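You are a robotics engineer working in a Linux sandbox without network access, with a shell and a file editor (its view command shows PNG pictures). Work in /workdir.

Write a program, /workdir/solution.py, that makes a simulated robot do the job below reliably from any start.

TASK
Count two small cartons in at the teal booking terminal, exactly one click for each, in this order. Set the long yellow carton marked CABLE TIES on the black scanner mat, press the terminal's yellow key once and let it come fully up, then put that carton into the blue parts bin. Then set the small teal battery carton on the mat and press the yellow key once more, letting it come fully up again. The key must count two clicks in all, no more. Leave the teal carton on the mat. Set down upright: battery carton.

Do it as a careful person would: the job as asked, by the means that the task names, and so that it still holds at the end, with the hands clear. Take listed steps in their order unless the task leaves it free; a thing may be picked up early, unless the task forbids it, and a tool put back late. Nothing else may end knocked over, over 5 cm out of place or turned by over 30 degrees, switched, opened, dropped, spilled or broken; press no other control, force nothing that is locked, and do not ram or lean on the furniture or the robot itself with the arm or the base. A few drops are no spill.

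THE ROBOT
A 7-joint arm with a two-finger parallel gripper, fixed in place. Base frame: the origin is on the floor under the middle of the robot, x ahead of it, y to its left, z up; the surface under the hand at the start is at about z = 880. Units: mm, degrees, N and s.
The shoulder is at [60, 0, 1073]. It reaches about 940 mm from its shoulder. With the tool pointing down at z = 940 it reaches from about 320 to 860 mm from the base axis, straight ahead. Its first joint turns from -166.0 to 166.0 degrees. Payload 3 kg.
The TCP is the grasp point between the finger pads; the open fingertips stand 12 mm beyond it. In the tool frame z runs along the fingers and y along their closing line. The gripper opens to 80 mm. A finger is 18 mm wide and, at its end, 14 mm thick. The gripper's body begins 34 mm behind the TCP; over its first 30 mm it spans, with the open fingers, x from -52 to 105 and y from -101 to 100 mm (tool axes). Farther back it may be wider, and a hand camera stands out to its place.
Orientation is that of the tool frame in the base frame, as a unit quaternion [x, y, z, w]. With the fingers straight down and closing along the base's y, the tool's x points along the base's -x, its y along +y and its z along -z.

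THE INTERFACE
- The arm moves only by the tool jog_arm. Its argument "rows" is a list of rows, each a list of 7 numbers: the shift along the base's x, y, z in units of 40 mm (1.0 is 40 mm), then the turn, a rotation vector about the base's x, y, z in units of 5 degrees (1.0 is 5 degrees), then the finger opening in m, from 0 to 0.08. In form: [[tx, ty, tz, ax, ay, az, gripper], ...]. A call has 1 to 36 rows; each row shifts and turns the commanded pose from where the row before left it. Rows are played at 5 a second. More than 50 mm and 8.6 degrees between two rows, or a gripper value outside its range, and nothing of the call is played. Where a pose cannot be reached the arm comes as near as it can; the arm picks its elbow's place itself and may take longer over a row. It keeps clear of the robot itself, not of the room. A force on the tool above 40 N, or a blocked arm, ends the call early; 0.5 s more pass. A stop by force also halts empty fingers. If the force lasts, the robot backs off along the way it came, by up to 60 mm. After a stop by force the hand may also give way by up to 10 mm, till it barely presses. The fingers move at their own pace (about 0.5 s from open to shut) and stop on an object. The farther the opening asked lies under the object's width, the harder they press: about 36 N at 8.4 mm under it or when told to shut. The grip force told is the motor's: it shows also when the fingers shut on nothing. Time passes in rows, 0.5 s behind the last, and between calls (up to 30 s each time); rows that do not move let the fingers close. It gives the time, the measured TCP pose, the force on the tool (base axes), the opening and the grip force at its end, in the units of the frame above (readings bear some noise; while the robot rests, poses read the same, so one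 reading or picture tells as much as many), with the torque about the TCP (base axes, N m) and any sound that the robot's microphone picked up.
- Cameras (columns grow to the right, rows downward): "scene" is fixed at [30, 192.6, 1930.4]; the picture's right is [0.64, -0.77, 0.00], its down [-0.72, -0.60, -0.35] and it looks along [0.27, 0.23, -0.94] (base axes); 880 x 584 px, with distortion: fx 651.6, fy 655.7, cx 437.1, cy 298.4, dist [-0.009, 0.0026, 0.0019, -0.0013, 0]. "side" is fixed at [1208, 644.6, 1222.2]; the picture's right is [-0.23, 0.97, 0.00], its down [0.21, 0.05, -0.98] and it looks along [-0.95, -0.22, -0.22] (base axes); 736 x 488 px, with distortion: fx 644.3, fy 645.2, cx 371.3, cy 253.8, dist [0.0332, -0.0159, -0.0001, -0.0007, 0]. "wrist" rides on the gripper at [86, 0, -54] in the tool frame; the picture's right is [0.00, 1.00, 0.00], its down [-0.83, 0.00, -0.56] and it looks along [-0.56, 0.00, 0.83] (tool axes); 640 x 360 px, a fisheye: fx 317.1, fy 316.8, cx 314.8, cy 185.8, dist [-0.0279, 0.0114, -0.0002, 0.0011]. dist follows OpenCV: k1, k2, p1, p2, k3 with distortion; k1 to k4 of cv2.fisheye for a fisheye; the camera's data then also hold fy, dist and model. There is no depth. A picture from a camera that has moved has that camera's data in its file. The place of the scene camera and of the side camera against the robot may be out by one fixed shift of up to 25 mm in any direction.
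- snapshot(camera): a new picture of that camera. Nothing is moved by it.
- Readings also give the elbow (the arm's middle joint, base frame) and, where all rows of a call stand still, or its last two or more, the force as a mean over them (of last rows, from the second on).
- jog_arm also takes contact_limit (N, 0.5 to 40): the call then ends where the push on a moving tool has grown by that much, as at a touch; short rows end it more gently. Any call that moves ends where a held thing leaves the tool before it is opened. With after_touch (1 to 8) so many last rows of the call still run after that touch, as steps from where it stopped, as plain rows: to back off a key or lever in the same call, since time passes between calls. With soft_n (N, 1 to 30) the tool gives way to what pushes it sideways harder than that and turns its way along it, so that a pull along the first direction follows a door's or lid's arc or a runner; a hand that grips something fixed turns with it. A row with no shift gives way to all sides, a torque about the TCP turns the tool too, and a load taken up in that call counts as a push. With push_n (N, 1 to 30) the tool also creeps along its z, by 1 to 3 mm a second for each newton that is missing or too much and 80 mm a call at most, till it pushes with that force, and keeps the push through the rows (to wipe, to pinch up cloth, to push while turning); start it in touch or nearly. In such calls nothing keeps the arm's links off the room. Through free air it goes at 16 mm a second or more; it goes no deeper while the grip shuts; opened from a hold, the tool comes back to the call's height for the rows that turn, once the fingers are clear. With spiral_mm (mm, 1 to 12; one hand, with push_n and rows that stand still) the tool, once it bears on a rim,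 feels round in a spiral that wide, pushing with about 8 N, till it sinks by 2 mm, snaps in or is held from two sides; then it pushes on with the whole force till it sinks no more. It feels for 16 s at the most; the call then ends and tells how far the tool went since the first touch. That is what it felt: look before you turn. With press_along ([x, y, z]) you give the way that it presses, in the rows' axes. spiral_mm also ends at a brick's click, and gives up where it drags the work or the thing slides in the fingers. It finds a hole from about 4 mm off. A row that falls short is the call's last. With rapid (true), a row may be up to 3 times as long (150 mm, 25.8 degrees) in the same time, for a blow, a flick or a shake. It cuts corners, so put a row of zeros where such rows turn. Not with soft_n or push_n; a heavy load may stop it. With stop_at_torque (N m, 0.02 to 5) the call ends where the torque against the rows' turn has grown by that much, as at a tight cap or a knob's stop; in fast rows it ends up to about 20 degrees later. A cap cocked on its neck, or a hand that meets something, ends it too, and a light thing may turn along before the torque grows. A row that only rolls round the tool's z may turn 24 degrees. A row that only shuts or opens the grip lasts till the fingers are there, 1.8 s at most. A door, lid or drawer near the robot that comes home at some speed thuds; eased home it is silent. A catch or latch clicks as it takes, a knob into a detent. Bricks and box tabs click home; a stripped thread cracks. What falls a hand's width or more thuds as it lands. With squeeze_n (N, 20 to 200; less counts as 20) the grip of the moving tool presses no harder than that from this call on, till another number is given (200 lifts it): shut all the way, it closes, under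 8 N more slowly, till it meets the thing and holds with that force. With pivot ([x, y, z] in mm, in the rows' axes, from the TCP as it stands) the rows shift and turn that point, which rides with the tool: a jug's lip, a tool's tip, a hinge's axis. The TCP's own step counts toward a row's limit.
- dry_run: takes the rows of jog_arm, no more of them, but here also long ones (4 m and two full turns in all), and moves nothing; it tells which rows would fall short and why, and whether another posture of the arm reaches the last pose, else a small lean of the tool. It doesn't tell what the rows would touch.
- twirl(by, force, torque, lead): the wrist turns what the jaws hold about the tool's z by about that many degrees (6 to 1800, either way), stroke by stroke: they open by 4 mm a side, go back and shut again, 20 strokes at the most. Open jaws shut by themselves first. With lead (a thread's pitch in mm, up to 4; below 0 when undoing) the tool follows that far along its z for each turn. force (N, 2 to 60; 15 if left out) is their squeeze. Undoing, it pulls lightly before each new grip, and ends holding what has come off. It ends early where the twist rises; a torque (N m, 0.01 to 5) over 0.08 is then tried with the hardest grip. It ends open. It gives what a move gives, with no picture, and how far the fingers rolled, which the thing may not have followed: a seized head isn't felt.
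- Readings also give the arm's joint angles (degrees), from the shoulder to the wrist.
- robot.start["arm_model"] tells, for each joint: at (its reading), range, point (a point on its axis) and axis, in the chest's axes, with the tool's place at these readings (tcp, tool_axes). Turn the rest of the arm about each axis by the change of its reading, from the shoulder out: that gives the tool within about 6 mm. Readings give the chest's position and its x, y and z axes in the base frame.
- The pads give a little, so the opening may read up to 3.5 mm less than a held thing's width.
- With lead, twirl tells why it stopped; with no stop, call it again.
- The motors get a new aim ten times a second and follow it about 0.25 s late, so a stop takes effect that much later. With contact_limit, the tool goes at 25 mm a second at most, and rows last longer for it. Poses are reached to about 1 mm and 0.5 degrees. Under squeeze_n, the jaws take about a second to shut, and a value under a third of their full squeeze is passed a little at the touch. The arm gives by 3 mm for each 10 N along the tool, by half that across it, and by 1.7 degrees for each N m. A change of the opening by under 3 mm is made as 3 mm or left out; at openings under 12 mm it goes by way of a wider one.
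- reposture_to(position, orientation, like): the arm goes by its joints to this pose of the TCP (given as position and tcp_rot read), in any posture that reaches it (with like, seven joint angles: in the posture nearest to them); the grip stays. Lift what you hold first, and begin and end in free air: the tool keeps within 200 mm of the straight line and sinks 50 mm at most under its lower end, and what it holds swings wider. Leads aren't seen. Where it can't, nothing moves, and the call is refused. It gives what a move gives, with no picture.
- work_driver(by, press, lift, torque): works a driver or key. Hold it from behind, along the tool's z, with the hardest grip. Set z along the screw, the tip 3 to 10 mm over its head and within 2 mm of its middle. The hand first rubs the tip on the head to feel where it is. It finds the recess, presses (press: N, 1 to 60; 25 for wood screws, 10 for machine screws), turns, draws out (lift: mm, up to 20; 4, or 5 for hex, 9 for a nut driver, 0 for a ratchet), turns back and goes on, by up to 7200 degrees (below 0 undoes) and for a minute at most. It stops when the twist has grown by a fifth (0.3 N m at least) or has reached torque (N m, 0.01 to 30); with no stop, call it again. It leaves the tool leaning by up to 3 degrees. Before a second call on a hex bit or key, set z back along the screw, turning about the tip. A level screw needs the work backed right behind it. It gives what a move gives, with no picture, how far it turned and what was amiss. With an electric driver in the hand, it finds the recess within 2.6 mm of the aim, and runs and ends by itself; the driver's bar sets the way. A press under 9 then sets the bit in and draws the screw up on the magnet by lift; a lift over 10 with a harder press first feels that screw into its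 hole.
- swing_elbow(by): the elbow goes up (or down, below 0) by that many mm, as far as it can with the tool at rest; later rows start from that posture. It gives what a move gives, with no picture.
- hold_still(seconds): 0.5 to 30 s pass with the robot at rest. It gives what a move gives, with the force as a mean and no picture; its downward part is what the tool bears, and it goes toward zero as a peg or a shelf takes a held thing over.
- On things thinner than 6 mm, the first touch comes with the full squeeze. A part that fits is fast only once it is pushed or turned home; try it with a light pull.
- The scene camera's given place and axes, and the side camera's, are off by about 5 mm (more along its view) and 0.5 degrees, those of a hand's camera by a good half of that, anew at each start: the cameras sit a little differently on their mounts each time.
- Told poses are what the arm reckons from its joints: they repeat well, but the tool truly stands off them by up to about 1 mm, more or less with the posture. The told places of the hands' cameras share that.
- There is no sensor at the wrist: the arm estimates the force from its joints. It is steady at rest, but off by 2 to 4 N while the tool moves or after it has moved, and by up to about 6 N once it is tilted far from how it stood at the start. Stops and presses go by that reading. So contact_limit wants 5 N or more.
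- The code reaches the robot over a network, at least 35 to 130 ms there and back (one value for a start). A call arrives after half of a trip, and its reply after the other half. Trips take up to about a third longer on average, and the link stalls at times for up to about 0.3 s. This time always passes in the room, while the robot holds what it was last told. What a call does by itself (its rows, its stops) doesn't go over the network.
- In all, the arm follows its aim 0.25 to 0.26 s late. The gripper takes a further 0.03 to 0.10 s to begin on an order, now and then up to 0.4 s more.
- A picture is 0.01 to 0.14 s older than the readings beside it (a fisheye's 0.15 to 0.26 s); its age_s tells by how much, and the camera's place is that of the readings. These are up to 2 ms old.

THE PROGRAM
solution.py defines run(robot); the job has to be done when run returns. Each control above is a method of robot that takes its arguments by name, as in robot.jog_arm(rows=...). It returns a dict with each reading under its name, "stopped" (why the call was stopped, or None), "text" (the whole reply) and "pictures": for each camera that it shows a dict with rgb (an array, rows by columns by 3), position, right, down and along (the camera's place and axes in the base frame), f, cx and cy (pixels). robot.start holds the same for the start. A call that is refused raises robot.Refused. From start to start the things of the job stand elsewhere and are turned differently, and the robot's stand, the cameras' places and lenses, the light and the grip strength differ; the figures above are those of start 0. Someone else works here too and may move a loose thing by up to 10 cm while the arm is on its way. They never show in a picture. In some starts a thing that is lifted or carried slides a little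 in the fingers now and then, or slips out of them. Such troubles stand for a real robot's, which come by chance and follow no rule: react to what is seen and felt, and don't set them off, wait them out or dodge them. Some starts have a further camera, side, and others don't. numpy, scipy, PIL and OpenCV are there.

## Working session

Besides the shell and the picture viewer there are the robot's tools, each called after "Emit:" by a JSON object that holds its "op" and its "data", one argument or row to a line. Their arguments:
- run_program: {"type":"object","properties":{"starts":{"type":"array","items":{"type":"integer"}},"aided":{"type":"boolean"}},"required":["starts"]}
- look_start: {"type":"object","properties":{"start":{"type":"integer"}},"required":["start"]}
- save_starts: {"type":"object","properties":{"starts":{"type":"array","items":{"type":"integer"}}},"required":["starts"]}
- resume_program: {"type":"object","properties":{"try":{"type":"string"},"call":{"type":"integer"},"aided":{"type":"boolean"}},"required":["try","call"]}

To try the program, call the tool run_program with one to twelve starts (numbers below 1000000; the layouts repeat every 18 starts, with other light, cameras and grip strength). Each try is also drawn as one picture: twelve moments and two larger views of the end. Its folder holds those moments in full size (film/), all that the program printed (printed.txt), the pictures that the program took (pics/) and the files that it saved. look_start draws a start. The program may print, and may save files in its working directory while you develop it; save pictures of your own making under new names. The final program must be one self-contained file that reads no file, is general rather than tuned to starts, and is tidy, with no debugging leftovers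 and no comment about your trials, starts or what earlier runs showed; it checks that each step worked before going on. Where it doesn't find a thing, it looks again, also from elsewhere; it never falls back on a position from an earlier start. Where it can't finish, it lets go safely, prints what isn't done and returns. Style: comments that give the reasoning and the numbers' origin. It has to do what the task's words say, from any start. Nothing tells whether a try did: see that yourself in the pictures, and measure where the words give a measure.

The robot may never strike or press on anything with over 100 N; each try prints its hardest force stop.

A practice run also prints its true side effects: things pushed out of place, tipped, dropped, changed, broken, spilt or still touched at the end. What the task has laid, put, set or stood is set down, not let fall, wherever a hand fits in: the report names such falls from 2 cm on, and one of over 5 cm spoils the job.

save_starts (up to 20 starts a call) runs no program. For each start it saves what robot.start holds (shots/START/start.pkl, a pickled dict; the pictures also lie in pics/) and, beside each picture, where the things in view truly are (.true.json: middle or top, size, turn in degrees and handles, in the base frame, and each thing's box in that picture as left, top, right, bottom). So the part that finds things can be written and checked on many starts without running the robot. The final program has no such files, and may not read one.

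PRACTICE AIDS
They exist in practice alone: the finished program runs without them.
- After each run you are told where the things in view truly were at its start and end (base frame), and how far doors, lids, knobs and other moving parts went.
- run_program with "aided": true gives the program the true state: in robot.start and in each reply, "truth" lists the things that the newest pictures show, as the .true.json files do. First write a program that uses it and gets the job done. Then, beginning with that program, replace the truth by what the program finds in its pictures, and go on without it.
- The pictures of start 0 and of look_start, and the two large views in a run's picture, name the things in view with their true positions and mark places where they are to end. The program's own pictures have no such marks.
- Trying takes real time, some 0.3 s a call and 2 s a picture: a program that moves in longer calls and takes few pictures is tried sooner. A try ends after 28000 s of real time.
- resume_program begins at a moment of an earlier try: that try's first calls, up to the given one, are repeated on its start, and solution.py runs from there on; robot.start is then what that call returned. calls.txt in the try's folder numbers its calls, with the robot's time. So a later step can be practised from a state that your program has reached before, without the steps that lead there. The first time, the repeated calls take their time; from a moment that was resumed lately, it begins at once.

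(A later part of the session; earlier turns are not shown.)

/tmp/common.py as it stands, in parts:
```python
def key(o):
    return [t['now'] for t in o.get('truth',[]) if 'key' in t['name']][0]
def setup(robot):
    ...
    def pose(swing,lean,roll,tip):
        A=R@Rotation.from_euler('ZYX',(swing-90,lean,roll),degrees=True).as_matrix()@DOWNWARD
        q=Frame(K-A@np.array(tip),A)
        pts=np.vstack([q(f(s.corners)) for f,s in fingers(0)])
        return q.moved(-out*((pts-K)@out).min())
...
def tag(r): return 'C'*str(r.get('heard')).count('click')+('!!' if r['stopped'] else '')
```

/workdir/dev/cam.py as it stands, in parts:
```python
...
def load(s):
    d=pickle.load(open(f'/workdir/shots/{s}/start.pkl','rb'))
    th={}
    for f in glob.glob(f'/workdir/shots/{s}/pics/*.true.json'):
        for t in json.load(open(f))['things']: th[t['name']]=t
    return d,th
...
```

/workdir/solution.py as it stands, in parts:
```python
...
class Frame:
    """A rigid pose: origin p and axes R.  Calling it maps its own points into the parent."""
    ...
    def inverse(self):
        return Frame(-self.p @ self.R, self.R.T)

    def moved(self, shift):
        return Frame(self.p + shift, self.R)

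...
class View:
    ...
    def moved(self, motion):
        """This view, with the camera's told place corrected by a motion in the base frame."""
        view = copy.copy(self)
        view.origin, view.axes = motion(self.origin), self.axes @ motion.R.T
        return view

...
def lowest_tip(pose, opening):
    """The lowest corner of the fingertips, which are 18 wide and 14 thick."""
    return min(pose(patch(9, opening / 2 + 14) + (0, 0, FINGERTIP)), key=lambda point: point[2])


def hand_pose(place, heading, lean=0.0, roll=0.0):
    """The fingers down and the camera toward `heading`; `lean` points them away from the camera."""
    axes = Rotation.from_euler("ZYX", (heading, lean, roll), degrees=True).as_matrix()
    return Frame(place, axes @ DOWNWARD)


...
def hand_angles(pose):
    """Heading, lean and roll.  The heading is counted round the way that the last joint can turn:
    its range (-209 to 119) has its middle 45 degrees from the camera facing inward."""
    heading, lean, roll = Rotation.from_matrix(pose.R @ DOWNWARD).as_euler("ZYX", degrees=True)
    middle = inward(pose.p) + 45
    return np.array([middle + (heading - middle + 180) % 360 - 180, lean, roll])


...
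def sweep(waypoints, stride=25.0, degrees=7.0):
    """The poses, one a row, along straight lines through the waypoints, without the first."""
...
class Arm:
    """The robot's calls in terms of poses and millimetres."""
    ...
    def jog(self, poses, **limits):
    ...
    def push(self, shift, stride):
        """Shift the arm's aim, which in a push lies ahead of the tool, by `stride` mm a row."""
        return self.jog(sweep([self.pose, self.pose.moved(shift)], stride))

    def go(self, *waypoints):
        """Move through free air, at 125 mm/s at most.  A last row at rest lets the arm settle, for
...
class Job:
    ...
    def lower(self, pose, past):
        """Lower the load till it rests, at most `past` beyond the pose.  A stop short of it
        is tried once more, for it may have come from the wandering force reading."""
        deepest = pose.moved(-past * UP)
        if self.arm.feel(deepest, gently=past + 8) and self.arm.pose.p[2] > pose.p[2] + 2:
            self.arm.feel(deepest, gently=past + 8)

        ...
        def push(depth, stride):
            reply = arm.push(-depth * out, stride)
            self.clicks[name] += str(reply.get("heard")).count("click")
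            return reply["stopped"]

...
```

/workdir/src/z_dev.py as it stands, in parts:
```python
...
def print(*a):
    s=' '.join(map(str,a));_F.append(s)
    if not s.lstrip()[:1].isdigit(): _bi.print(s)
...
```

```bash
cd /workdir; cat src/b_see.py; cat dev/lg.py; ls runs/031_start251 runs/031_start251/pics
```

```text
# ---------------------------------------------------------------------------------------------
# Seeing
# ---------------------------------------------------------------------------------------------

# Ranges of hue (degrees), saturation and value.  They are wide enough for a colour cast of some
# 12 degrees; the wood (saturation up to 0.52) stays under the cartons' yellow (0.65 and more).
COLOURS = {
    "yellow": ((36, 68), (0.60, 1), (0.18, 1)),
    "key": ((36, 68), (0.38, 1), (0.35, 1)),
    "green": ((85, 138), (0.40, 1), (0.15, 1)),
    "teal": ((146, 197), (0.30, 1), (0.10, 1)),
    "blue": ((204, 236), (0.42, 1), (0.08, 1)),
    "wood": ((15, 65), (0.12, 0.6), (0.25, 1)),
    "black": ((0, 360), (0, 0.33), (0, 0.42)),
}
FISHEYE_RIM = 325  # px from the middle; beyond it the hand camera's picture is dark
SLIDES = (0, 1, 5)  # of x, y, z and the turns about them: how a standing thing can move
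IN_GRIP = (0, 2, 4)  # and a carton between the pads, in the tool frame: along them, and swinging


class View:
    """One picture with its camera."""

    def __init__(self, picture):
        self.camera = picture
        self.origin = np.array(picture["position"], float)
        self.axes = np.array([picture["right"], picture["down"], picture["along"]], float)
        self.rgb = cv2.GaussianBlur(np.asarray(picture["rgb"], np.float32) / 255, (0, 0), 0.8)
        self.hsv = cv2.cvtColor(self.rgb, cv2.COLOR_RGB2HSV)
        self.masks = {}
        self.clear = np.ones(self.rgb.shape[:2], np.float32)  # 0 where the picture tells nothing
        if picture.get("model") == "fisheye":
            rows, columns = np.indices(self.clear.shape)
            self.clear[np.hypot(columns - picture["cx"], rows - picture["cy"]) > FISHEYE_RIM] = 0

    def moved(self, motion):
        """This view, with the camera's told place corrected by a motion in the base frame."""
        view = copy.copy(self)
        view.origin, view.axes = motion(self.origin), self.axes @ motion.R.T
        return view

    def project(self, points):
        """Pixel (column, row) of each point, by OpenCV's two lens models."""
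        camera, k = self.camera, self.camera.get("dist", np.zeros(5))
        x, y, z = np.moveaxis((points - self.origin) @ self.axes.T, -1, 0)
        if camera.get("model") == "fisheye":
            radius = np.hypot(x, y) + 1e-9
            angle = np.minimum(np.arctan2(radius, z), 1.6)
            s = angle ** 2
            scale = angle * (1 + s * (k[0] + s * (k[1] + s * (k[2] + s * k[3])))) / radius
            a, b = x * scale, y * scale
        else:
            x, y = x / np.maximum(z, 1), y / np.maximum(z, 1)
            s = np.minimum(x * x + y * y, 1.5)  # farther out the polynomial would fold back
            scale = 1 + s * (k[0] + s * (k[1] + s * k[4]))
            a = x * scale + 2 * k[2] * x * y + k[3] * (s + 2 * x * x)
            b = y * scale + k[2] * (s + 2 * y * y) + 2 * k[3] * x * y
        return np.stack([camera["f"] * a + camera["cx"],
                         camera.get("fy", camera["f"]) * b + camera["cy"]], axis=-1)

    def pixels_per_mm(self, points):
        return self.camera["f"] / np.linalg.norm(points - self.origin, axis=-1)

    def mask(self, colour):
        if colour not in self.masks:
            low, high = np.array(COLOURS[colour], float).T
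            self.masks[colour] = (cv2.inRange(self.hsv, low, high + 1e-3) > 0).astype(np.float32)
        return self.masks[colour]

    def without(self, solids, border=4):
        """This view, with the picture left out of account where the (frame, solid) pairs show."""
        covered = np.zeros(self.clear.shape, np.uint8)
        for frame, solid in solids:
            pixels = np.clip(self.project(frame(solid.wire)), -5000, 5000).astype(np.int32)
            cv2.fillConvexPoly(covered, cv2.convexHull(pixels), 1)
        covered = cv2.dilate(covered, np.ones((2 * border + 1,) * 2, np.uint8))
        rest = copy.copy(self)
        rest.clear = self.clear * (1 - covered)
        return rest

    def share(self, colour, points):
        """The share of the points (last axis but one) in view that show the colour, and of
        all the points the share that is in view."""
        pixels = self.project(points)
        clear = sample(self.clear, pixels)
        hits = (sample(self.mask(colour), pixels) * clear).sum(axis=-1)
        return hits / np.maximum(clear.sum(axis=-1), 1e-6), clear.mean(axis=-1)


def sample(image, pixels):
    """The image between its pixels; 0 outside it."""
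    return ndimage.map_coordinates(image, [pixels[..., 1], pixels[..., 0]], order=1)


def outline(view, model, samples, places, axes):
    """For many poses at once: the edge samples' pixels, their outward normals in the picture,
    and their weights.  Only those on the outline count, between a face seen and a face turned
    away, and little where print may reach the edge."""
    points, directions, faces = samples
    eyes = np.einsum("ni,nij->nj", view.origin - places, axes)
    facing = eyes @ model.shape.normals.T > model.shape.offsets
    on_outline = facing[:, faces[:, 0]] != facing[:, faces[:, 1]]

    def pixels_of(local):
        return view.project(local @ axes.transpose(0, 2, 1) + places[:, None])

    pixels = pixels_of(points)
    along = pixels_of(points + directions) - pixels
    normals = along[..., ::-1] * (1, -1) / (np.linalg.norm(along, axis=-1, keepdims=True) + 1e-9)
    outward = pixels - pixels_of(points + 0.02 * (model.shape.corners.mean(axis=0) - points))
    normals *= np.sign((normals * outward).sum(axis=-1, keepdims=True))
    return pixels, normals, on_outline * model.trust(points)


def rate(view, model, samples, places, axes, slack):
    """Score poses from 0 to 1: the model's colour has to end within `slack` mm of its outline,
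    and its top has to show.  What is out of view counts as half borne out."""
    pixels, normals, weights = outline(view, model, samples, places, axes)
    probe = normals * np.maximum(slack * view.pixels_per_mm(places), 2.5)[:, None, None]
    mask = view.mask(model.colour)
    inside = np.max([sample(mask, pixels - depth * probe) for depth in (0.3, 1, 1.7)], axis=0)
    ground = view.mask(model.ground) if model.ground else 1 - mask
    clear = sample(view.clear, pixels + probe) * sample(view.clear, pixels - probe)
    borne_out = inside * sample(ground, pixels + probe) * clear + 0.4 * (1 - clear)
    edges = (borne_out * weights).sum(axis=1) / np.maximum(weights.sum(axis=1), 1)
    colour, points = model.face
    face, in_view = view.share(colour, points @ axes.transpose(0, 2, 1) + places[:, None])
    # Print and contents cover up to 0.4 of a top; a mere glimpse of it tells nothing.
    return edges * np.where(in_view < 0.25, 1, np.minimum(0.3 + face / 0.6 * 0.7, 1))


def edge_offsets(view, model, pixels, normals, reach):
    """How far out along each normal the model's colour ends (px), and how distinct that is."""
    steps = np.arange(-reach - 2, reach + 2.1, 0.5)
    line = pixels[:, None] + steps[None, :, None] * normals[:, None]
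    mask = sample(view.mask(model.colour), line)
    drop = np.maximum(mask[:, :-8] + mask[:, 2:-6] - mask[:, 6:-2] - mask[:, 8:], 0) / 2
    clear = sample(view.clear, line)
    drop *= (clear[:, :-8] > 0.99) & (clear[:, 8:] > 0.99)
    # A threshold only says which edge is meant; the steepest change of colour says where it is.
    rgb = np.stack([sample(view.rgb[..., channel], line) for channel in range(3)], axis=-1)
    change = np.linalg.norm(rgb[:, 5:-3] - rgb[:, 3:-5], axis=-1)
    # Where the colour comes back farther out, the edge is most likely one of the print.
    beyond = np.maximum.accumulate(mask[:, :7:-1], axis=1)[:, ::-1]
    steps = steps[4:-4]
    merit = np.minimum(drop, 0.5) * change * (1 - 0.8 * beyond) / (1 + (steps / reach) ** 2)
    best = np.argmax(merit, axis=1)
    return steps[best], drop[np.arange(len(best)), best]


def nudge(amounts, freedoms):
    """A small motion, by so many mm and degrees in each of the freedoms."""
    motion = np.zeros(6)
    motion[list(freedoms)] = amounts
    return Frame(motion[:3], Rotation.from_rotvec(motion[3:], degrees=True).as_matrix())


class Misfit:
    """For points on a thing's outline: how far outside them the edge in the picture lies, in mm
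    and within `slack`, and how much each counts."""

    def __init__(self, view, thing, slack):
        model, frame = thing.model, thing.frame
        pixels, normals, weights = (
            part[0] for part in outline(view, model, model.dense, frame.p[None], frame.R[None]))
        self.view, self.points = view, frame(model.dense[0])[weights > 0]
        self.pixels, normals, weights = (part[weights > 0] for part in (pixels, normals, weights))
        # The near end of a held carton shows several times as large as the far end.
        self.scale = view.pixels_per_mm(thing.middle())
        nearness = view.pixels_per_mm(self.points)[:, None] / self.scale
        offsets, distinct = edge_offsets(view, model, self.pixels, normals * nearness,
                                         max(slack * self.scale, 3))
        self.offsets, self.weights = offsets / self.scale, weights * (distinct > 0.3)
        self.outward = normals / nearness / self.scale

    def effect(self, frame, freedoms):
        """How far out the points would go if they moved with the frame by 1 in each freedom."""
        local = frame.inverse()(self.points)
        shifts = [self.view.project((frame @ nudge(one, freedoms))(local)) - self.pixels
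                  for one in np.eye(len(freedoms))]
        return (np.array(shifts) * self.outward).sum(axis=-1).T


DAMPING = 0.03  # holds still a freedom about which the pictures say nothing


def reweighted(effect, offsets, weights, tolerance, amounts):
    """Improve the amounts of the freedoms (columns of `effect`) that explain the offsets, with
    little regard to those that stay more than the tolerance off."""
    for _ in range(4):
        weighted = effect.T * weights / (1 + ((offsets - effect @ amounts) / tolerance) ** 2) ** 2
        amounts = np.linalg.solve(weighted @ effect + DAMPING * np.eye(len(amounts)), weighted @ offsets)
    return amounts


def consensus(effect, offsets, weights, tolerance):
    """The amounts that explain most of the offsets.  Edges of print and of neighbouring things
    may mislead the first guess, so guesses from a few samples each compete first."""
    count, freedoms = effect.shape
    if weights.sum() < 1:
        return np.zeros(freedoms)
    drawn = np.random.default_rng(0).choice(count, (120, freedoms + 1), p=weights / weights.sum())
    rows = effect[drawn].transpose(0, 2, 1)
    guesses = np.linalg.solve(rows @ effect[drawn] + DAMPING * np.eye(freedoms),
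                              rows @ offsets[drawn][..., None])[..., 0]
    support = 1 / (1 + ((offsets - guesses @ effect.T) / tolerance) ** 2) @ weights
    best = guesses[np.argmax(support - 0.01 * (guesses ** 2).sum(axis=1))]
    return reweighted(effect, offsets, weights, tolerance, best)


def refine(view, thing, freedoms=SLIDES, slack=None):
    """Move the thing, in its own axes and the given freedoms, till its outline lies on the edges."""
    model, frame = thing.model, thing.frame
    for share in (1, 1, 0.5, 0.3):
        misfit = Misfit(view, Thing(model, frame), share * (slack or 1.6 * model.step))
        tolerance = max(1, 1.5 / misfit.scale)  # the models hold to 1 mm, an edge's place to 1.5 px
        frame = frame @ nudge(consensus(misfit.effect(frame, freedoms), misfit.offsets,
                                        misfit.weights, tolerance), freedoms)
    score = rate(view, model, model.dense, frame.p[None], frame.R[None], 2.0)[0]
    return Thing(model, frame, score)


def calibrate(sightings, things):
    """How the hand camera truly sits, as a motion of its told place in the tool frame.

    `sightings` are (tool pose, view) from different sides.  A camera that is off its told place
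    sees the same fixed things at different places, so its error and their places can be solved
    for together.  The things are moved to those places.
    """
    mount = Frame()
    for slack in (14, 14, 8, 5, 4):  # the camera is out by some 5, which may show double
        effects, misfits = [], []
        for (pose, view), (number, thing) in itertools.product(sightings, enumerate(things)):
            misfit = Misfit(view.moved(pose @ mount @ pose.inverse()), thing, slack)
            effect = np.zeros((len(misfit.points), 6 + 3 * len(things)))
            effect[:, :6] = -misfit.effect(pose @ mount, range(6))
            effect[:, 6 + 3 * number:9 + 3 * number] = misfit.effect(thing.frame, SLIDES)
            effects.append(effect)
            misfits.append(misfit)
        amounts = reweighted(np.vstack(effects), np.concatenate([misfit.offsets for misfit in misfits]),
                             np.concatenate([misfit.weights for misfit in misfits]), slack / 2.5,
                             np.zeros(6 + 3 * len(things)))
        mount = mount @ nudge(amounts[:6], range(6))
        for thing, slides in zip(things, amounts[6:].reshape(-1, 3)):
            thing.frame = thing.frame @ nudge(slides, SLIDES)
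    return mount


def busyness(view, blur):
    """How much fine detail there is round each pixel.  Print shows in it; light and shade hardly do."""
    grey = np.log(view.rgb.mean(axis=-1) + 0.05)
    return cv2.GaussianBlur(np.abs(grey - cv2.GaussianBlur(grey, (0, 0), 2)), (0, 0), blur)


def correlation(first, second, weights):
    """From -1 to 1, along the last axis."""
    total = np.maximum(weights.sum(axis=-1, keepdims=True), 1)
    a, b = ((values - (values * weights).sum(axis=-1, keepdims=True) / total) * weights
            for values in (first, second))
    return (a * b).sum(axis=-1) / np.sqrt((a * a).sum(axis=-1) * (b * b).sum(axis=-1) + 1e-9)


def follow_print(before, now, carton):
    """Where a held carton has got to between two views, all in the tool frame.  Its outline
    changes little as it swings, so this goes by the print on its top and its near end."""
    long, wide, high = carton.model.size
    near_end = np.sign(carton.frame.R[0, 0]) * long / 2
    motion = Frame()
    # First up to 18 mm and 32 degrees, in steps that the blur (px) bridges; then within one step.
    for blur, spacing, step, reach in ((5, 2.5, (3, 3, 4), (6, 6, 8)), (2, 1.5, (1, 1, 1.3), (3, 3, 3))):
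        profile = ([(x, 0) for x in np.arange(1 - long / 2, long / 2, spacing)]
                   + [(near_end, z) for z in np.arange(2 - high, 0, spacing)])
        points = carton.frame([(x, y, z) for x, z in profile
                               for y in np.arange(3 - wide / 2, wide / 2 - 2.9, spacing)])
        points = points[sample(before.clear, before.project(points)) > 0.99]
        pattern = sample(busyness(before, blur), before.project(points))
        amounts = step * np.array(list(itertools.product(*(range(-n, n + 1) for n in reach))))
        motions = [motion @ nudge(amount, IN_GRIP) for amount in amounts]
        pixels = now.project(np.array([tried(points) for tried in motions]))
        in_view = sample(now.clear, pixels)
        scores = correlation(pattern, sample(busyness(now, blur), pixels), in_view) * in_view.mean(axis=1) ** 0.5
        best = np.argmax(scores - 0.002 * np.linalg.norm(amounts, axis=1))  # of equals, the least motion
        motion = motions[best]
    return Thing(carton.model, motion @ carton.frame, scores[best])


def search(view, model, floor, around, radius):
    """The best fit of the model standing on `floor` within `radius` of a point, or None."""
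    span = np.arange(-radius, radius + 1, model.step)
    grid = np.stack(np.meshgrid(span, span), axis=-1).reshape(-1, 2)
    grid = grid[np.linalg.norm(grid, axis=1) <= radius] + around[:2]
    places = np.column_stack([grid, np.full(len(grid), floor + model.height)])
    places = places[sample(view.clear, view.project(places)) > 0.5]
    hint = np.ones(len(places))
    for colour, spread in model.cues:
        hint = np.minimum(hint, view.share(colour, places[:, None] + ring(spread))[0])
    likeliest = np.argsort(-hint)[:700]  # several times the grid points that a thing covers
    places = places[likeliest[hint[likeliest] > 0.35]]
    if not len(places):
        return None
    starts = []
    for yaw in model.yaws:
        axes = turn("z", yaw)
        scores = rate(view, model, model.sparse, places, np.tile(axes, (len(places), 1, 1)), model.step)
        starts.append(Thing(model, Frame(places[np.argmax(scores)], axes), scores.max()))
    starts.sort(key=lambda start: -start.score)
    best = max((refine(view, start) for start in starts[:5]), key=lambda fit: fit.score)
    about_face = Thing(model, best.frame @ Frame(R=turn("z", 180)))  # the bin looks much alike so
    return max(best, refine(view, best), refine(view, about_face), key=lambda fit: fit.score)

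"""lg.py RUN[:START] i j k ... | a-b : logged pictures with the fits drawn"""
import sys,pickle,glob
from cam import np,cv2
exec(''.join(open(f'/workdir/src/{n}.py').read() for n in('a_geom','b_see','c_move','d_job')))
def log(run):
    r,_,s=str(run).partition(':')
    return pickle.load(open(glob.glob(f'/workdir/runs/{int(r):03d}_start{s or "*"}/log.pkl')[0],'rb'))
def pic(e,i,extra=()):
    v=View(e['pic']);im=cv2.cvtColor(np.asarray(e['pic']['rgb']),cv2.COLOR_RGB2BGR).copy()
    for f in [Thing(MODELS[mi[0]][mi[1]],Frame(p,R),s) for k,mi,p,R,s in e['fits']]+list(extra):
        px,_,w=(a[0] for a in outline(v,f.model,f.model.dense,f.frame.p[None],f.frame.R[None]))
        for q in px[w>0]: cv2.circle(im,(int(q[0]),int(q[1])),1,(0,0,255),-1)
    im=cv2.resize(im,(640,360)) if im.shape[1]!=640 else im
    cv2.putText(im,f"#{i} t{e['t']:.0f} "+' '.join(f'{f[0]}:{f[4]:.2f}' for f in e['fits']),(4,18),0,.6,(255,0,255),2);return im
def sheet(T,cols=3,out='/workdir/v/a.png'):
    while len(T)%cols:T.append(np.zeros_like(T[0]))
    im=np.vstack([np.hstack(T[i:i+cols]) for i in range(0,len(T),cols)]);k=min(1,1500/im.shape[1])
    cv2.imwrite(out,cv2.resize(im,None,fx=k,fy=k,interpolation=cv2.INTER_AREA))
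if __name__=='__main__':
    T=[]
    for a in sys.argv[1:]:
        if ':' in a: L=log(a); continue
        for i in (range(int(a.split('-')[0]),int(a.split('-')[1])+1) if '-' in a else [int(a)]): T.append(pic(L[i],i))
    sheet(T,2 if len(T)<=4 else 3 if len(T)<=12 else 4)
runs/031_start251:
calls.txt
dev.txt
film
film.png
log.pkl
pics
printed.txt
solution.py

runs/031_start251/pics:
000_scene.json
000_scene.png
000_side.json
000_side.png
000_wrist.json
000_wrist.png
001_scene.json
001_scene.png
004_wrist.json
004_wrist.png
008_wrist.json
008_wrist.png
012_wrist.json
012_wrist.png
015_wrist.json
015_wrist.png
019_wrist.json
019_wrist.png
023_wrist.json
023_wrist.png
025_scene.json
025_scene.png
028_wrist.json
028_wrist.png
035_wrist.json
035_wrist.png
040_scene.json
040_scene.png
041_wrist.json
041_wrist.png
051_wrist.json
051_wrist.png
055_wrist.json
055_wrist.png
059_wrist.json
059_wrist.png
063_wrist.json
063_wrist.png
065_scene.json
065_scene.png
068_wrist.json
068_wrist.png
075_wrist.json
075_wrist.png
076_scene.json
076_scene.png
084_wrist.json
084_wrist.png
089_wrist.json
089_wrist.png
094_wrist.json
094_wrist.png
095_wrist.json
095_wrist.png
096_scene.json
096_scene.png
099_wrist.json
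099_wrist.png
102_wrist.json
102_wrist.png
106_wrist.json
106_wrist.png
109_wrist.json
109_wrist.png
112_wrist.json
112_wrist.png
115_wrist.json
115_wrist.png
119_wrist.json
119_wrist.png
122_wrist.json
122_wrist.png
125_wrist.json
125_wrist.png
128_wrist.json
128_wrist.png
132_wrist.json
132_wrist.png
135_wrist.json
135_wrist.png
```

```bash
cd /workdir/dev; python3 lg.py 31:251 7 12 16 17 18 19 20 21 28; cat ../runs/031_start251/printed.txt | head -30; grep -n "bin" ../runs/031_start251/calls.txt | head; ls ../shots | head -3; python3 - <<'E'
import json,glob
for s in (17,35,53,71):
    for f in glob.glob(f'/workdir/shots/{s}/pics/*scene.true.json'):
        d=json.load(open(f))
        print(s,[ (t) for t in (d if isinstance(d,list) else d.get('things',d)) if 'bin' in str(t)[:80]])
E
```

```text
Hindered: the carton met something on its way down.
Hindered: no clear way onto the mat.
Hindered: the CABLE TIES carton cannot be made out.
Hindered: no clear way to look from.
Hindered: no clear way to look from.
Hindered: no clear way to look from.
Hindered: no clear way to look from.
Hindered: no clear way to look from.
Hindered: no clear way to look from.
Hindered: no clear way to look from.
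Hindered: no clear way to look from.
Hindered: no clear way to look from.
Given up: 12 tries have failed.  Not done: put the CABLE TIES carton into the bin; set the battery carton on the mat; count the battery carton in; take the hand clear.
0
1
10
17 [{'name': 'parts bin', 'centre': [700.0, 640.0, 920.0], 'size': [110.0, 160.0, 80.0], 'yaw': 180.0, 'tilt': 0, 'foot_top_z': [880.0, 961.0], 'box': [181, 58, 319, 178]}]
35 [{'name': 'parts bin', 'centre': [700.0, 640.0, 920.0], 'size': [110.0, 160.0, 80.0], 'yaw': 180.0, 'tilt': 0, 'foot_top_z': [880.0, 961.0], 'box': [587, 70, 722, 198]}]
53 [{'name': 'parts bin', 'centre': [700.0, 640.0, 920.0], 'size': [110.0, 160.0, 80.0], 'yaw': 180.0, 'tilt': 0, 'foot_top_z': [880.0, 961.0], 'box': [632, 409, 771, 567]}]
71 [{'name': 'parts bin', 'centre': [700.0, 640.0, 920.0], 'size': [110.0, 160.0, 80.0], 'yaw': 180.0, 'tilt': 0, 'foot_top_z': [880.0, 961.0], 'box': [351, 429, 463, 529]}]
```

View /workdir/v/a.png

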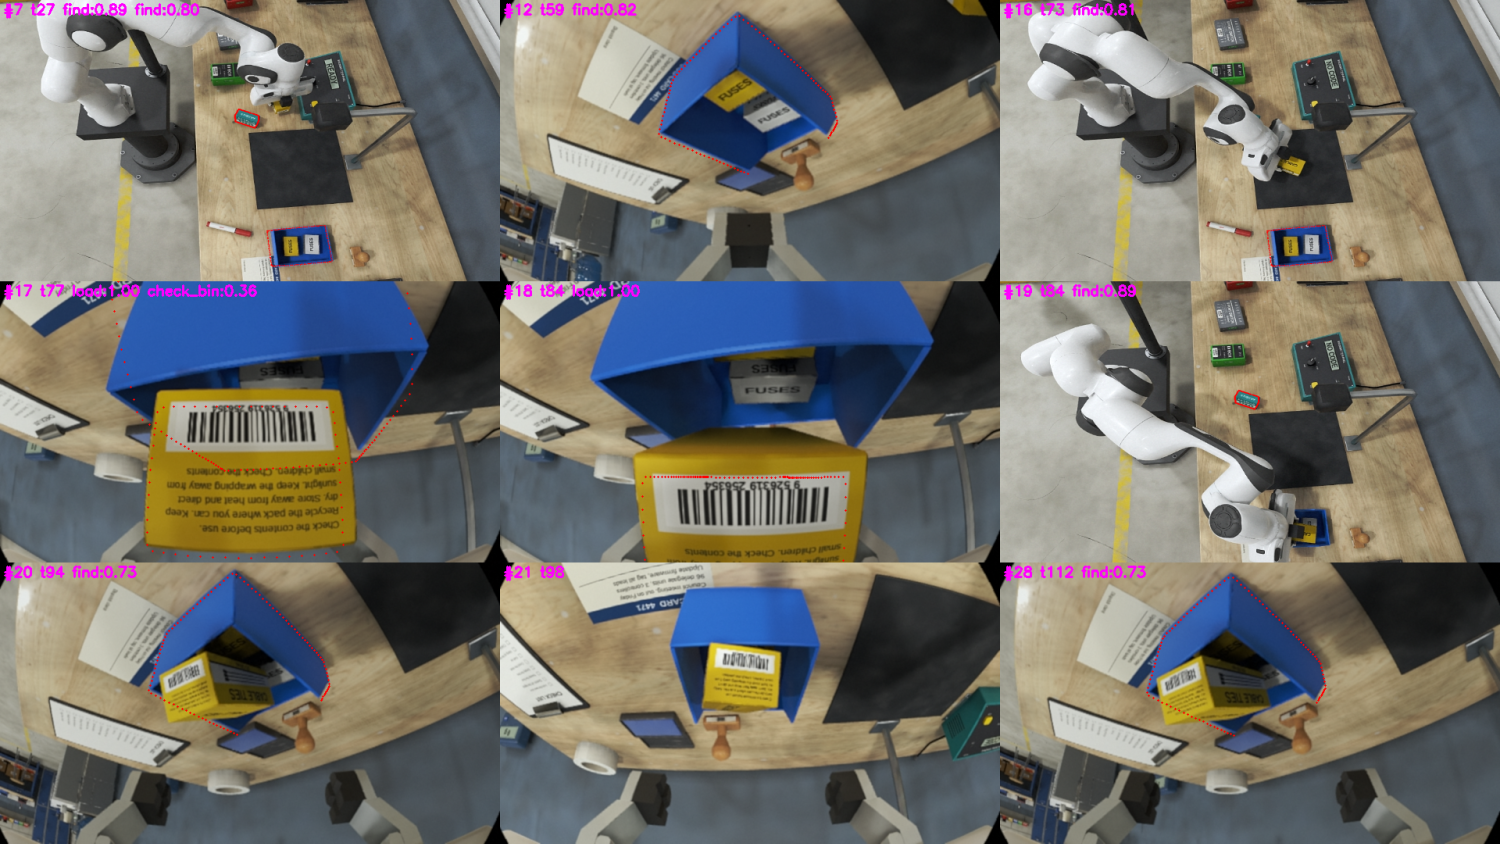

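```bash
cd /workdir; grep -n -B8 -A4 "click" runs/031_start245/dev.txt | cut -c1-200; cat runs/031_start245/printed.txt; grep -n "" runs/031_start245/calls.txt | sed -n 30,60p | cut -c1-200; cat /tmp/common.py; cat src/z_dev.py
```

```text
43-  42.8 find fish #9 ('ties', 0) s0.97 [388.4, 572.8, 924.0] [-119.8, 0.0, 0.0]
44-  46.0 jog n1 {'squeeze_n': 20} -> [370.2, 542.5, 1013.8] err0.1 F[-0.2, -1.1, -0.5] w0.0 g0.1 q[94, 13, -36, 117, 12, 41, -8]  
45-  46.0 choose to the key: [304.0, 834.0, 963.0] [225.0, 32.0, -12.0] tw28 sp680
46-  49.5 jog n14  -> [288.1, 819.0, 1019.9] err1.0 F[-0.2, -0.3, -0.4] w0.0 g0.0 q[96, 49, -30, 71, 27, 32, 13]  
47-  49.5 find radi #10 ('ties', 0) s0.97 [387.2, 570.9, 924.0] [59.9, 0.0, 0.0]
48-  49.5   measure_key #11 ('terminal', 0) s0.88 [318.0, 824.1, 942.0] [-44.4, 0.0, 0.0] gap 5.8
49-  49.5 choose to the key: [309.0, 832.0, 963.0] [226.0, 32.0, -12.0] tw28 sp679
50-  51.6 jog n4  -> [309.6, 831.5, 963.3] err0.5 F[-0.2, -1.0, -1.1] w0.0 g0.1 q[91, 57, -27, 64, 28, 30, 12]  
51:  53.8 jog n8  -> [311.5, 833.6, 955.9] err3.1 F[-1.3, -4.1, 3.7] w0.0 g0.4 q[90, 58, -27, 63, 28, 30, 13] click, click 
52-  54.7 jog n1  -> [306.3, 827.7, 975.9] err3.6 F[-1.2, -0.9, -2.6] w0.0 g0.0 q[92, 55, -27, 66, 28, 30, 12]  
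53-  55.8 jog n3  -> [287.8, 818.4, 1020.5] err0.9 F[0.6, -0.6, -2.5] w0.0 g0.0 q[96, 49, -31, 71, 28, 32, 13]  
54-  55.8 choose to look from: [559.0, 348.0, 1105.0] [215.0, 0.0, 0.0] tw-0 sp572
55-  61.5 jog n24  -> [558.3, 348.4, 1105.0] err1.0 F[-0.6, -1.8, -0.9] w0.0 g0.1 q[80, 14, -49, 101, 11, 70, -7]  
--
109- 116.2 find fish #24 ('cells', 0) s0.99 [388.8, 571.7, 938.0] [60.9, 0.0, 0.0]
110- 118.6 jog n1 {'squeeze_n': 20} -> [371.0, 543.0, 1028.5] err0.1 F[-1.8, 0.1, -0.6] w0.0 g10.6 q[99, 13, -40, 115, 13, 43, -9]  
111- 118.6 choose to the key: [309.0, 832.0, 963.0] [226.0, 32.0, -12.0] tw28 sp679
112- 122.1 jog n14  -> [293.7, 816.4, 1020.5] err0.6 F[-0.4, -0.7, -2.1] w0.0 g10.8 q[95, 49, -30, 71, 27, 32, 13]  
113- 122.1 find radi #25 ('cells', 0) s0.98 [387.9, 569.3, 938.0] [61.0, 0.0, 0.0]
114- 122.1   measure_key #26 ('terminal', 0) s0.87 [317.5, 824.0, 942.4] [-44.4, 0.0, 0.0] gap 1.5
115- 122.1 choose to the key: [309.0, 832.0, 964.0] [226.0, 32.0, -12.0] tw28 sp679
116- 124.2 jog n4  -> [309.1, 831.7, 963.4] err0.5 F[-0.8, 0.1, -1.8] w0.0 g10.4 q[90, 57, -26, 64, 28, 30, 12]  
117: 126.4 jog n8  -> [310.5, 833.5, 955.8] err3.1 F[-2.0, -1.5, 3.5] w0.0 g10.0 q[90, 58, -26, 63, 28, 30, 12] click 
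118- 127.3 jog n1  -> [305.7, 827.7, 976.3] err3.2 F[-0.6, 0.3, -1.7] w0.0 g10.5 q[91, 54, -26, 66, 28, 30, 12]  
119- 128.5 jog n3  -> [292.6, 816.6, 1021.3] err1.4 F[-0.7, 0.3, -0.1] w0.0 g10.3 q[96, 49, -31, 71, 28, 33, 13]  
120- 133.5 jog n22  -> [194.9, 354.6, 1199.8] err0.7 F[-1.1, 0.4, -0.4] w0.0 g10.6 q[106, -42, -27, 134, -19, 79, 18]  
121- 134.8 elbow -25->-10 tcp moved 1.0
122- 134.8 find fish #27 ('cells', 0) s0.97 [387.1, 571.7, 938.0] [60.7, 0.0, 0.0]
123:Not done as asked: the key clicked 2 times for the CABLE TIES carton.
124:Counted in with one click: the battery carton.
Not done as asked: the key clicked 2 times for the CABLE TIES carton.
Counted in with one click: the battery carton.
30:30 42.9 s snapshot
31:31 46.0 s jog_arm
32:32 46.1 s dry_run
33:33 49.5 s jog_arm
34:34 49.5 s snapshot
35:35 50.1 s snapshot
36:36 50.2 s dry_run
37:37 51.6 s jog_arm
38:38 53.8 s jog_arm
39:39 54.7 s jog_arm
40:40 55.8 s jog_arm
41:41 56.1 s dry_run
42:42 61.5 s jog_arm
43:43 62.3 s swing_elbow
44:44 62.4 s snapshot
45:45 63.8 s jog_arm
46:46 63.9 s dry_run
47:47 67.0 s jog_arm
48:48 67.1 s snapshot
49:49 68.5 s dry_run
50:50 69.8 s jog_arm
51:51 69.9 s snapshot
52:52 71.9 s jog_arm
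53:53 73.5 s jog_arm
54:54 73.6 s snapshot
55:55 74.8 s jog_arm
56:56 74.8 s snapshot
57:57 75.6 s dry_run
58:58 78.9 s jog_arm
59:59 79.0 s snapshot
60:60 79.5 s dry_run

def key(o):
    return [t['now'] for t in o.get('truth',[]) if 'key' in t['name']][0]
def setup(robot):
    t=[t for t in robot.snapshot(camera='wrist')['truth'] if 'key' in t['name']][0]
    out=-unit(np.array(t['axis']));K=np.array(t['handles'][0]);R=turn('z',bearing(-out)-90)@PANEL.R
    def pose(swing,lean,roll,tip):
        A=R@Rotation.from_euler('ZYX',(swing-90,lean,roll),degrees=True).as_matrix()@DOWNWARD
        q=Frame(K-A@np.array(tip),A)
        pts=np.vstack([q(f(s.corners)) for f,s in fingers(0)])
        return q.moved(-out*((pts-K)@out).min())
    return out,R,pose
def tag(r): return 'C'*str(r.get('heard')).count('click')+('!!' if r['stopped'] else '')


# ---- development tail: logging only ----
import pickle as _pk, time as _tm
import builtins as _bi
_F=[]
def print(*a):
    s=' '.join(map(str,a));_F.append(s)
    if not s.lstrip()[:1].isdigit(): _bi.print(s)
_LOG=[];_T={'t':0,'truth':None}
_TN={'ties':'cable tie box','cells':'battery box','bin':'parts bin'}
def _f(fr):
    e=Rotation.from_matrix(fr.R).as_euler('ZYX',degrees=True);return f"{np.round(fr.p,1).tolist()} {np.round(e,1).tolist()}"
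def _truth(name):
    for t in _T['truth'] or []:
        if t['name']==_TN.get(name): return f" TRUE {t['centre']} y{t['yaw']} t{t['tilt']}"
    return ''
def _wrap(cls,n,show):
    f=getattr(cls,n)
    def g(self,*a,**k):
        try: r=f(self,*a,**k)
        except Exception as e:
            if n=='jog': print(f"{_T['t']:6.1f} jog !! {e!r} {_T.get('last')}")
            raise
        s=show(self,r,*a,**k)
        if s: print(f"{_T['t']:6.1f} {n} {s}")
        return r
    setattr(cls,n,g)
_rd=Arm.read
def _read(self,reply):
    _rd(self,reply);_T['t']=reply.get('t',0);_T['last']=(reply.get('stopped'),reply['opening'],reply['position'])
Arm.read=_read
def _pic(self,camera):
    o=self.robot.snapshot(camera=camera);_T['truth']=o.get('truth');p=o['pictures'][camera]
    _LOG.append(dict(t=_T['t'],cam=camera,pic=p,p=self.pose.p,R=self.pose.R,width=self.width,truth=o.get('truth'),fits=[]));return p
Arm.picture=_pic
_rf=refine
def _note(kind,name,fit):
    if fit is None: return f'{name} None'+_truth(name)
    mi=[(k,i) for k,v in MODELS.items() for i,m in enumerate(v) if m is fit.model][0]
    if _LOG:_LOG[-1]['fits'].append((kind,mi,fit.frame.p,fit.frame.R,fit.score))
    return f"#{len(_LOG)-1} {mi} s{fit.score:.2f} {_f(fit.frame)}"+_truth(mi[0])
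def refine(view,thing,*a,**k):
    r=_rf(view,thing,*a,**k);import sys;c=sys._getframe(1).f_code.co_name
    if c not in('search','<genexpr>','find','<listcomp>','check_load'): print(f"{_T['t']:6.1f}   {c}",_note(c,'',r),f'gap {r.frame.gap_to(thing.frame):.1f}')
    return r
_wrap(Job,'find',lambda s,r,v,n,*a,**k:v.camera.get('model','')[:4]+' '+_note('find',n,r))
_fp=follow_print
def follow_print(a,b,c):
    r=_fp(a,b,c);m=r.frame@c.frame.inverse();print(f"{_T['t']:6.1f}   print s{r.score:.2f} moved {_f(m)}");return r
_wrap(Job,'check_load',lambda s,r,v:f'{r} '+_note('load','',Thing(s.arm.load.model,s.arm.pose@s.arm.load.frame,1)))
_wrap(Job,'in_bin',lambda s,r:str(r))
_wrap(Job,'take_over',lambda s,r,n:f'load {_f(s.arm.load.frame)}')
_wrap(Job,'survey',lambda s,r:f'mount {_f(s.mount)} mat {_f(s.things["mat"].frame)} term {_f(s.things["terminal"].frame)} scene {s.scene_error.p.round(1)}')
_wrap(Job,'choose',lambda s,r,o,j,p:f'{p}: {r[0].pose.p.round().tolist()} {hand_angles(r[0].pose).round().tolist()} tw{twist(r[0].pose):.0f} sp{length(wrist_middle(r[0].pose)-SHOULDER):.0f}')
_wrap(Arm,'can_follow',lambda s,r,w:'' if r else 'NO '+str([x.p.round().tolist() for x in w]))
_wrap(Arm,'jog',lambda s,r,p,**k:f"n{len(p)} {k or ''} -> {r['position']} err{s.pose.gap_to(p[-1]):.1f} F{r['wrist_force']} w{r['opening']} g{r['finger_force']} q{np.round(r['joint angles']).astype(int).tolist()} {r.get('heard','')} {(r['stopped'] or '')[:70]}")
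_re=Arm.raise_elbow
def _raise(self):
    e,p=self.elbow,self.pose;_re(self)
    if e is not self.elbow:
        f=lambda x:bearing(((x-SHOULDER)@elbow_circle(self.pose))[:0:-1]);print(f"{_T['t']:6.1f} elbow {f(e):.0f}->{f(self.elbow):.0f} tcp moved {p.gap_to(self.pose):.1f}")
Arm.raise_elbow=_raise
_run=run
def run(robot):
    try:_run(robot)
    finally:_pk.dump(_LOG,open('log.pkl','wb'));open('dev.txt','w').write('\n'.join(_F)+'\n')
```

```bash
cd /workdir/dev; python3 lg.py 31:251 22 23 24 25 26 27
```

```text
(no output)
```

View /workdir/v/a.png

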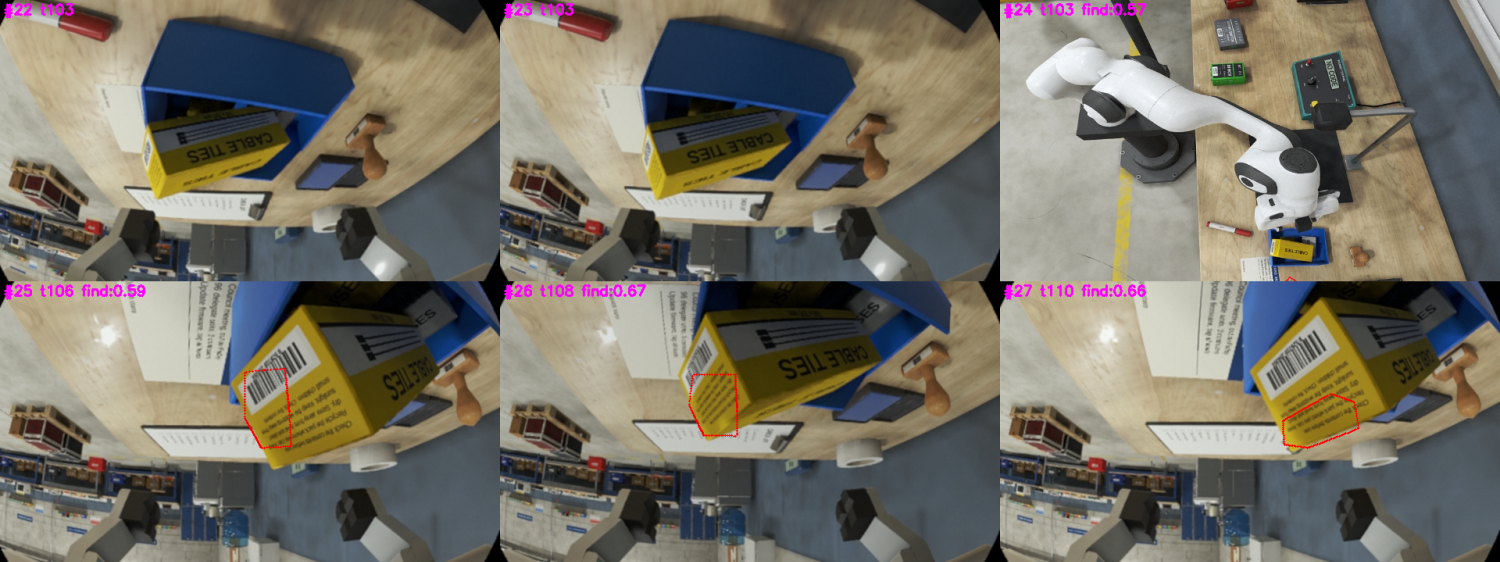

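```bash
cd /workdir; tail -32 runs/030_start123/solution.py; tail -5 runs/030_start123/printed.txt | cut -c1-300; head -40 runs/030_start123/printed.txt | cut -c1-200
```

```text
            self.jog([self.pose], squeeze_n=SQUEEZE)

def key(o):
    return [t['now'] for t in o.get('truth',[]) if 'key' in t['name']][0]
def setup(robot):
    t=[t for t in robot.snapshot(camera='wrist')['truth'] if 'key' in t['name']][0]
    out=-unit(np.array(t['axis']));K=np.array(t['handles'][0]);R=turn('z',bearing(-out)-90)@PANEL.R
    def pose(swing,lean,roll,tip):
        A=R@Rotation.from_euler('ZYX',(swing-90,lean,roll),degrees=True).as_matrix()@DOWNWARD
        q=Frame(K-A@np.array(tip),A)
        pts=np.vstack([q(f(s.corners)) for f,s in fingers(0)])
        return q.moved(-out*((pts-K)@out).min())
    return out,R,pose
def tag(r): return 'C'*str(r.get('heard')).count('click')+('!!' if r['stopped'] else '')
def run(robot):
    import re
    arm=Arm(robot); arm.opening=0; out,R,pose=setup(robot); rng=np.random.default_rng(7)
    def low(l,r):
        p=pose(0,l,r,(0,0,12));T=patch(9,14)+(0,0,12);h=p(T)@out
        return pose(0,l,r,T[h<h.min()+.01].mean(0)*(.9,.9,1))
    for stride in (1.2,1.8):
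        log=[];ks=[];F=[];stops=0
        for rep in range(330):
            if rep%30==0: p=low(rng.choice([10,14,20]),rng.choice([12,-12]));arm.go(p.moved(25*out))
            dz=rng.uniform(-1.5,1.5);q=p.moved(R@np.append(rng.uniform(-2,2,2),dz));a=q.moved(4*out)
            r=arm.jog([q.moved(10*out),a,a]+sweep([a,q.moved(-6.5*out)],stride=stride)); s=tag(r);ks.append(key(r));stops+=bool(r['stopped'])
            if r['stopped'] or s!='C': F.append((s,re.findall(r'row \d+',r['stopped'] or ''),round(dz,1)))
            r=arm.jog([arm.pose.moved(18*out)]); s+=tag(r).lower()
            log.append(s)
            if len(F)>8 or stops>2: break
        print(stride,dict(collections.Counter(log)),sorted(collections.Counter(ks).items()),F[:8])
        if stops>2: break
1.2 {'C': 329, 'CC': 1} [(2.4, 1), (2.5, 2), (2.6, 1), (2.7, 1), (2.8, 3), (2.9, 9), (3.0, 313)] [('CC', [], 0.3)]
1.8 {'C': 329, 'CC': 1} [(2.2, 1), (2.4, 1), (2.5, 2), (2.6, 4), (2.7, 5), (2.8, 5), (2.9, 14), (3.0, 298)] [('CC', [], -0.2)]
1.2 {'C': 329, 'CC': 1} [(2.4, 1), (2.5, 2), (2.6, 1), (2.7, 1), (2.8, 3), (2.9, 9), (3.0, 313)] [('CC', [], 0.3)]
1.8 {'C': 329, 'CC': 1} [(2.2, 1), (2.4, 1), (2.5, 2), (2.6, 4), (2.7, 5), (2.8, 5), (2.9, 14), (3.0, 298)] [('CC', [], -0.2)]
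```

```bash
cd /workdir; cp solution.py /tmp/solution_031.py; cat src/[a-c]_*.py /tmp/common.py > solution.py; cat >> solution.py <<'E'
def run(robot):
    import re
    arm=Arm(robot); arm.opening=0; out,R,pose=setup(robot); rng=np.random.default_rng(7)
    t=[t for t in robot.snapshot(camera='wrist')['truth'] if 'key' in t['name']][0]; print(t)
    K=np.array(t['handles'][0]);panel=Frame(K,R)
    til=hand_pose((0,0,0),-90,12,-12); p=panel@til.moved(-lowest_tip(til,0)); print(p.p,hand_angles(p))
    P=Frame((309.6,831.5,963.3),p.R); print('tip in run', panel.inverse()(P(p.inverse()(K))))
    log=[];ks=[];F=[];stops=0
    for rep in range(200):
        dz=rng.uniform(-1.5,1.5);d=rng.uniform(-3,3,2);q=p.moved(R@np.append(d,dz));a=q.moved(4*out)
        arm.go(q.moved(20*out),a)
        r=arm.push(-11*out,1.4); s=tag(r);ks.append(key(r));stops+=bool(r['stopped'])
        if r['stopped'] or s!='C': F.append((s,re.findall(r'row \d+',r['stopped'] or ''),round(dz,1),d.round(1).tolist(),key(r)))
        r=arm.push(25*out,25); s+=tag(r).lower()
        log.append(s)
        if len(F)>12 or stops>2: break
    print(dict(collections.Counter(log)),sorted(collections.Counter(ks).items()),F)
E
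```

```text
(no output)
```

Emit:
{"op": "resume_program", "data": {
  "try": "031_start245",
  "call": 35,
  "aided": true
}}

```text
start 245: the program ran to its end; ended at 906 s after 602 calls; force stops 0; side effects: none; picture: runs/032_start245/film.png
truly, at the start (base frame, mm): cable tie box middle [216.0, 772.0, 900.0], turned -2.0 degrees; scanner mat top [423.0, 607.0, 884.0], turned -45.0 degrees; booking terminal scan key middle [318.0, 827.0, 938.0], slid to -0.0 (shut 0.0, open 3.0); parts bin middle [594.0, 382.0, 920.0], turned 135.0 degrees; battery box middle [169.0, 493.0, 907.0], turned -42.0 degrees
truly, at the end (base frame, mm): cable tie box middle [387.0, 572.0, 904.0], turned -120.0 degrees; scanner mat top [423.0, 607.0, 884.0], turned -45.0 degrees; booking terminal scan key middle [318.0, 827.0, 938.0], slid to -0.0 (shut 0.0, open 3.0); parts bin middle [594.0, 382.0, 920.0], turned 135.0 degrees; battery box middle [169.0, 493.0, 907.0], turned -42.0 degrees; booking terminal mode dial middle [249.0, 899.0, 947.0], turned to 0.0 degrees (shut 0.0, open 100.0); booking terminal power switch middle [188.0, 966.0, 955.0], turned to 50.0 degrees (shut 0.0, open 50.0); tagged direct box middle [-16.0, 762.0, 905.0], turned -45.0 degrees
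truly, parts that move: booking terminal scan key slides from 0 (shut) to 3 (open) mm: -0 at the start, -0 to 3 on the way, -0 at the end; booking terminal mode dial turns from 0 (shut) to 100 (open) degrees: 0 at the start, 0 to 0 on the way, 0 at the end; booking terminal power switch turns from 0 (shut) to 50 (open) degrees: 50 at the start, 50 to 50 on the way, 50 at the end
{'name': 'booking terminal scan key', 'centre': [318.0, 827.0, 938.0], 'handles': [[317.0, 826.0, 942.0]], 'moves': 'slides', 'axis': [0.25, 0.25, -0.94], 'now': -0.0, 'shut_open': [0.0, 3.0]}
[308.88294083 833.72089688 959.19014549] [225.   32.5 -12. ]
tip in run [2.07744864 0.44326868 4.22198779]
{'C': 199, 'CC': 1} [(2.7, 1), (3.0, 199)] [('CC', [], -0.7, [0.2, -1.3], 3.0)]
```

```bash
cd /workdir; cat src/[a-c]_*.py /tmp/common.py > solution.py; cat >> solution.py <<'E'
def run(robot):
    import re
    arm=Arm(robot); arm.opening=0; out,R,pose=setup(robot); rng=np.random.default_rng(8)
    t=[t for t in robot.snapshot(camera='wrist')['truth'] if 'key' in t['name']][0]
    K=np.array(t['handles'][0]);panel=Frame(K,R)
    til=hand_pose((0,0,0),-90,12,-12); p=panel@til.moved(-lowest_tip(til,0))
    arm.go(p.moved(20*out))
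    for stride,N in ((2.75,600),(5.5,600)):
        log=[];ks=[];F=[];stops=0;fs=[]
        for rep in range(N):
            dz=rng.uniform(-1.5,1.5);d=rng.uniform(-3,3,2);q=p.moved(R@np.append(d,dz));a=q.moved(4*out)
            r=arm.jog([q.moved(10*out),a,a,a]+sweep([a,q.moved(-7*out)],stride=stride)); s=tag(r);ks.append(key(r));stops+=bool(r['stopped']);fs.append(arm.force@out)
            if r['stopped'] or s!='C': F.append((s,re.findall(r'row \d+',r['stopped'] or ''),round(dz,1),key(r)))
            r=arm.jog([arm.pose.moved(20*out)]); s+=tag(r).lower()
            log.append(s)
            if len(F)>8 or stops>0: break
        print(stride,dict(collections.Counter(log)),sorted(collections.Counter(ks).items())[:3],F,np.round([np.mean(fs),np.max(fs)],1))
        if stops: break
E
```

```text
(no output)
```

Emit:
{"op": "resume_program", "data": {
  "try": "031_start245",
  "call": 35,
  "aided": true
}}

```text
start 245: the program ran to its end; ended at 3424 s after 2403 calls; force stops 0; side effects: none; picture: runs/033_start245/film.png
truly, at the start (base frame, mm): cable tie box middle [216.0, 772.0, 900.0], turned -2.0 degrees; scanner mat top [423.0, 607.0, 884.0], turned -45.0 degrees; booking terminal scan key middle [318.0, 827.0, 938.0], slid to -0.0 (shut 0.0, open 3.0); parts bin middle [594.0, 382.0, 920.0], turned 135.0 degrees; battery box middle [169.0, 493.0, 907.0], turned -42.0 degrees
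truly, at the end (base frame, mm): cable tie box middle [387.0, 572.0, 904.0], turned -120.0 degrees; scanner mat top [423.0, 607.0, 884.0], turned -45.0 degrees; booking terminal scan key middle [318.0, 827.0, 938.0], slid to -0.0 (shut 0.0, open 3.0); parts bin middle [594.0, 382.0, 920.0], turned 135.0 degrees; battery box middle [169.0, 493.0, 907.0], turned -42.0 degrees; booking terminal mode dial middle [249.0, 899.0, 947.0], turned to 0.0 degrees (shut 0.0, open 100.0); booking terminal power switch middle [188.0, 966.0, 955.0], turned to 50.0 degrees (shut 0.0, open 50.0); tagged direct box middle [-16.0, 762.0, 905.0], turned -45.0 degrees
truly, parts that move: booking terminal scan key slides from 0 (shut) to 3 (open) mm: -0 at the start, -0 to 3 on the way, -0 at the end; booking terminal mode dial turns from 0 (shut) to 100 (open) degrees: 0 at the start, 0 to 0 on the way, 0 at the end; booking terminal power switch turns from 0 (shut) to 50 (open) degrees: 50 at the start, 50 to 50 on the way, 50 at the end
2.75 {'C': 600} [(2.7, 1), (2.8, 4), (2.9, 3)] [] [5.4 9.7]
5.5 {'C': 598, 'CC': 2} [(2.8, 2), (2.9, 3), (3.0, 595)] [('CC', [], 0.7, 3.0), ('CC', [], 1.1, 3.0)] [5.2 9.3]
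```

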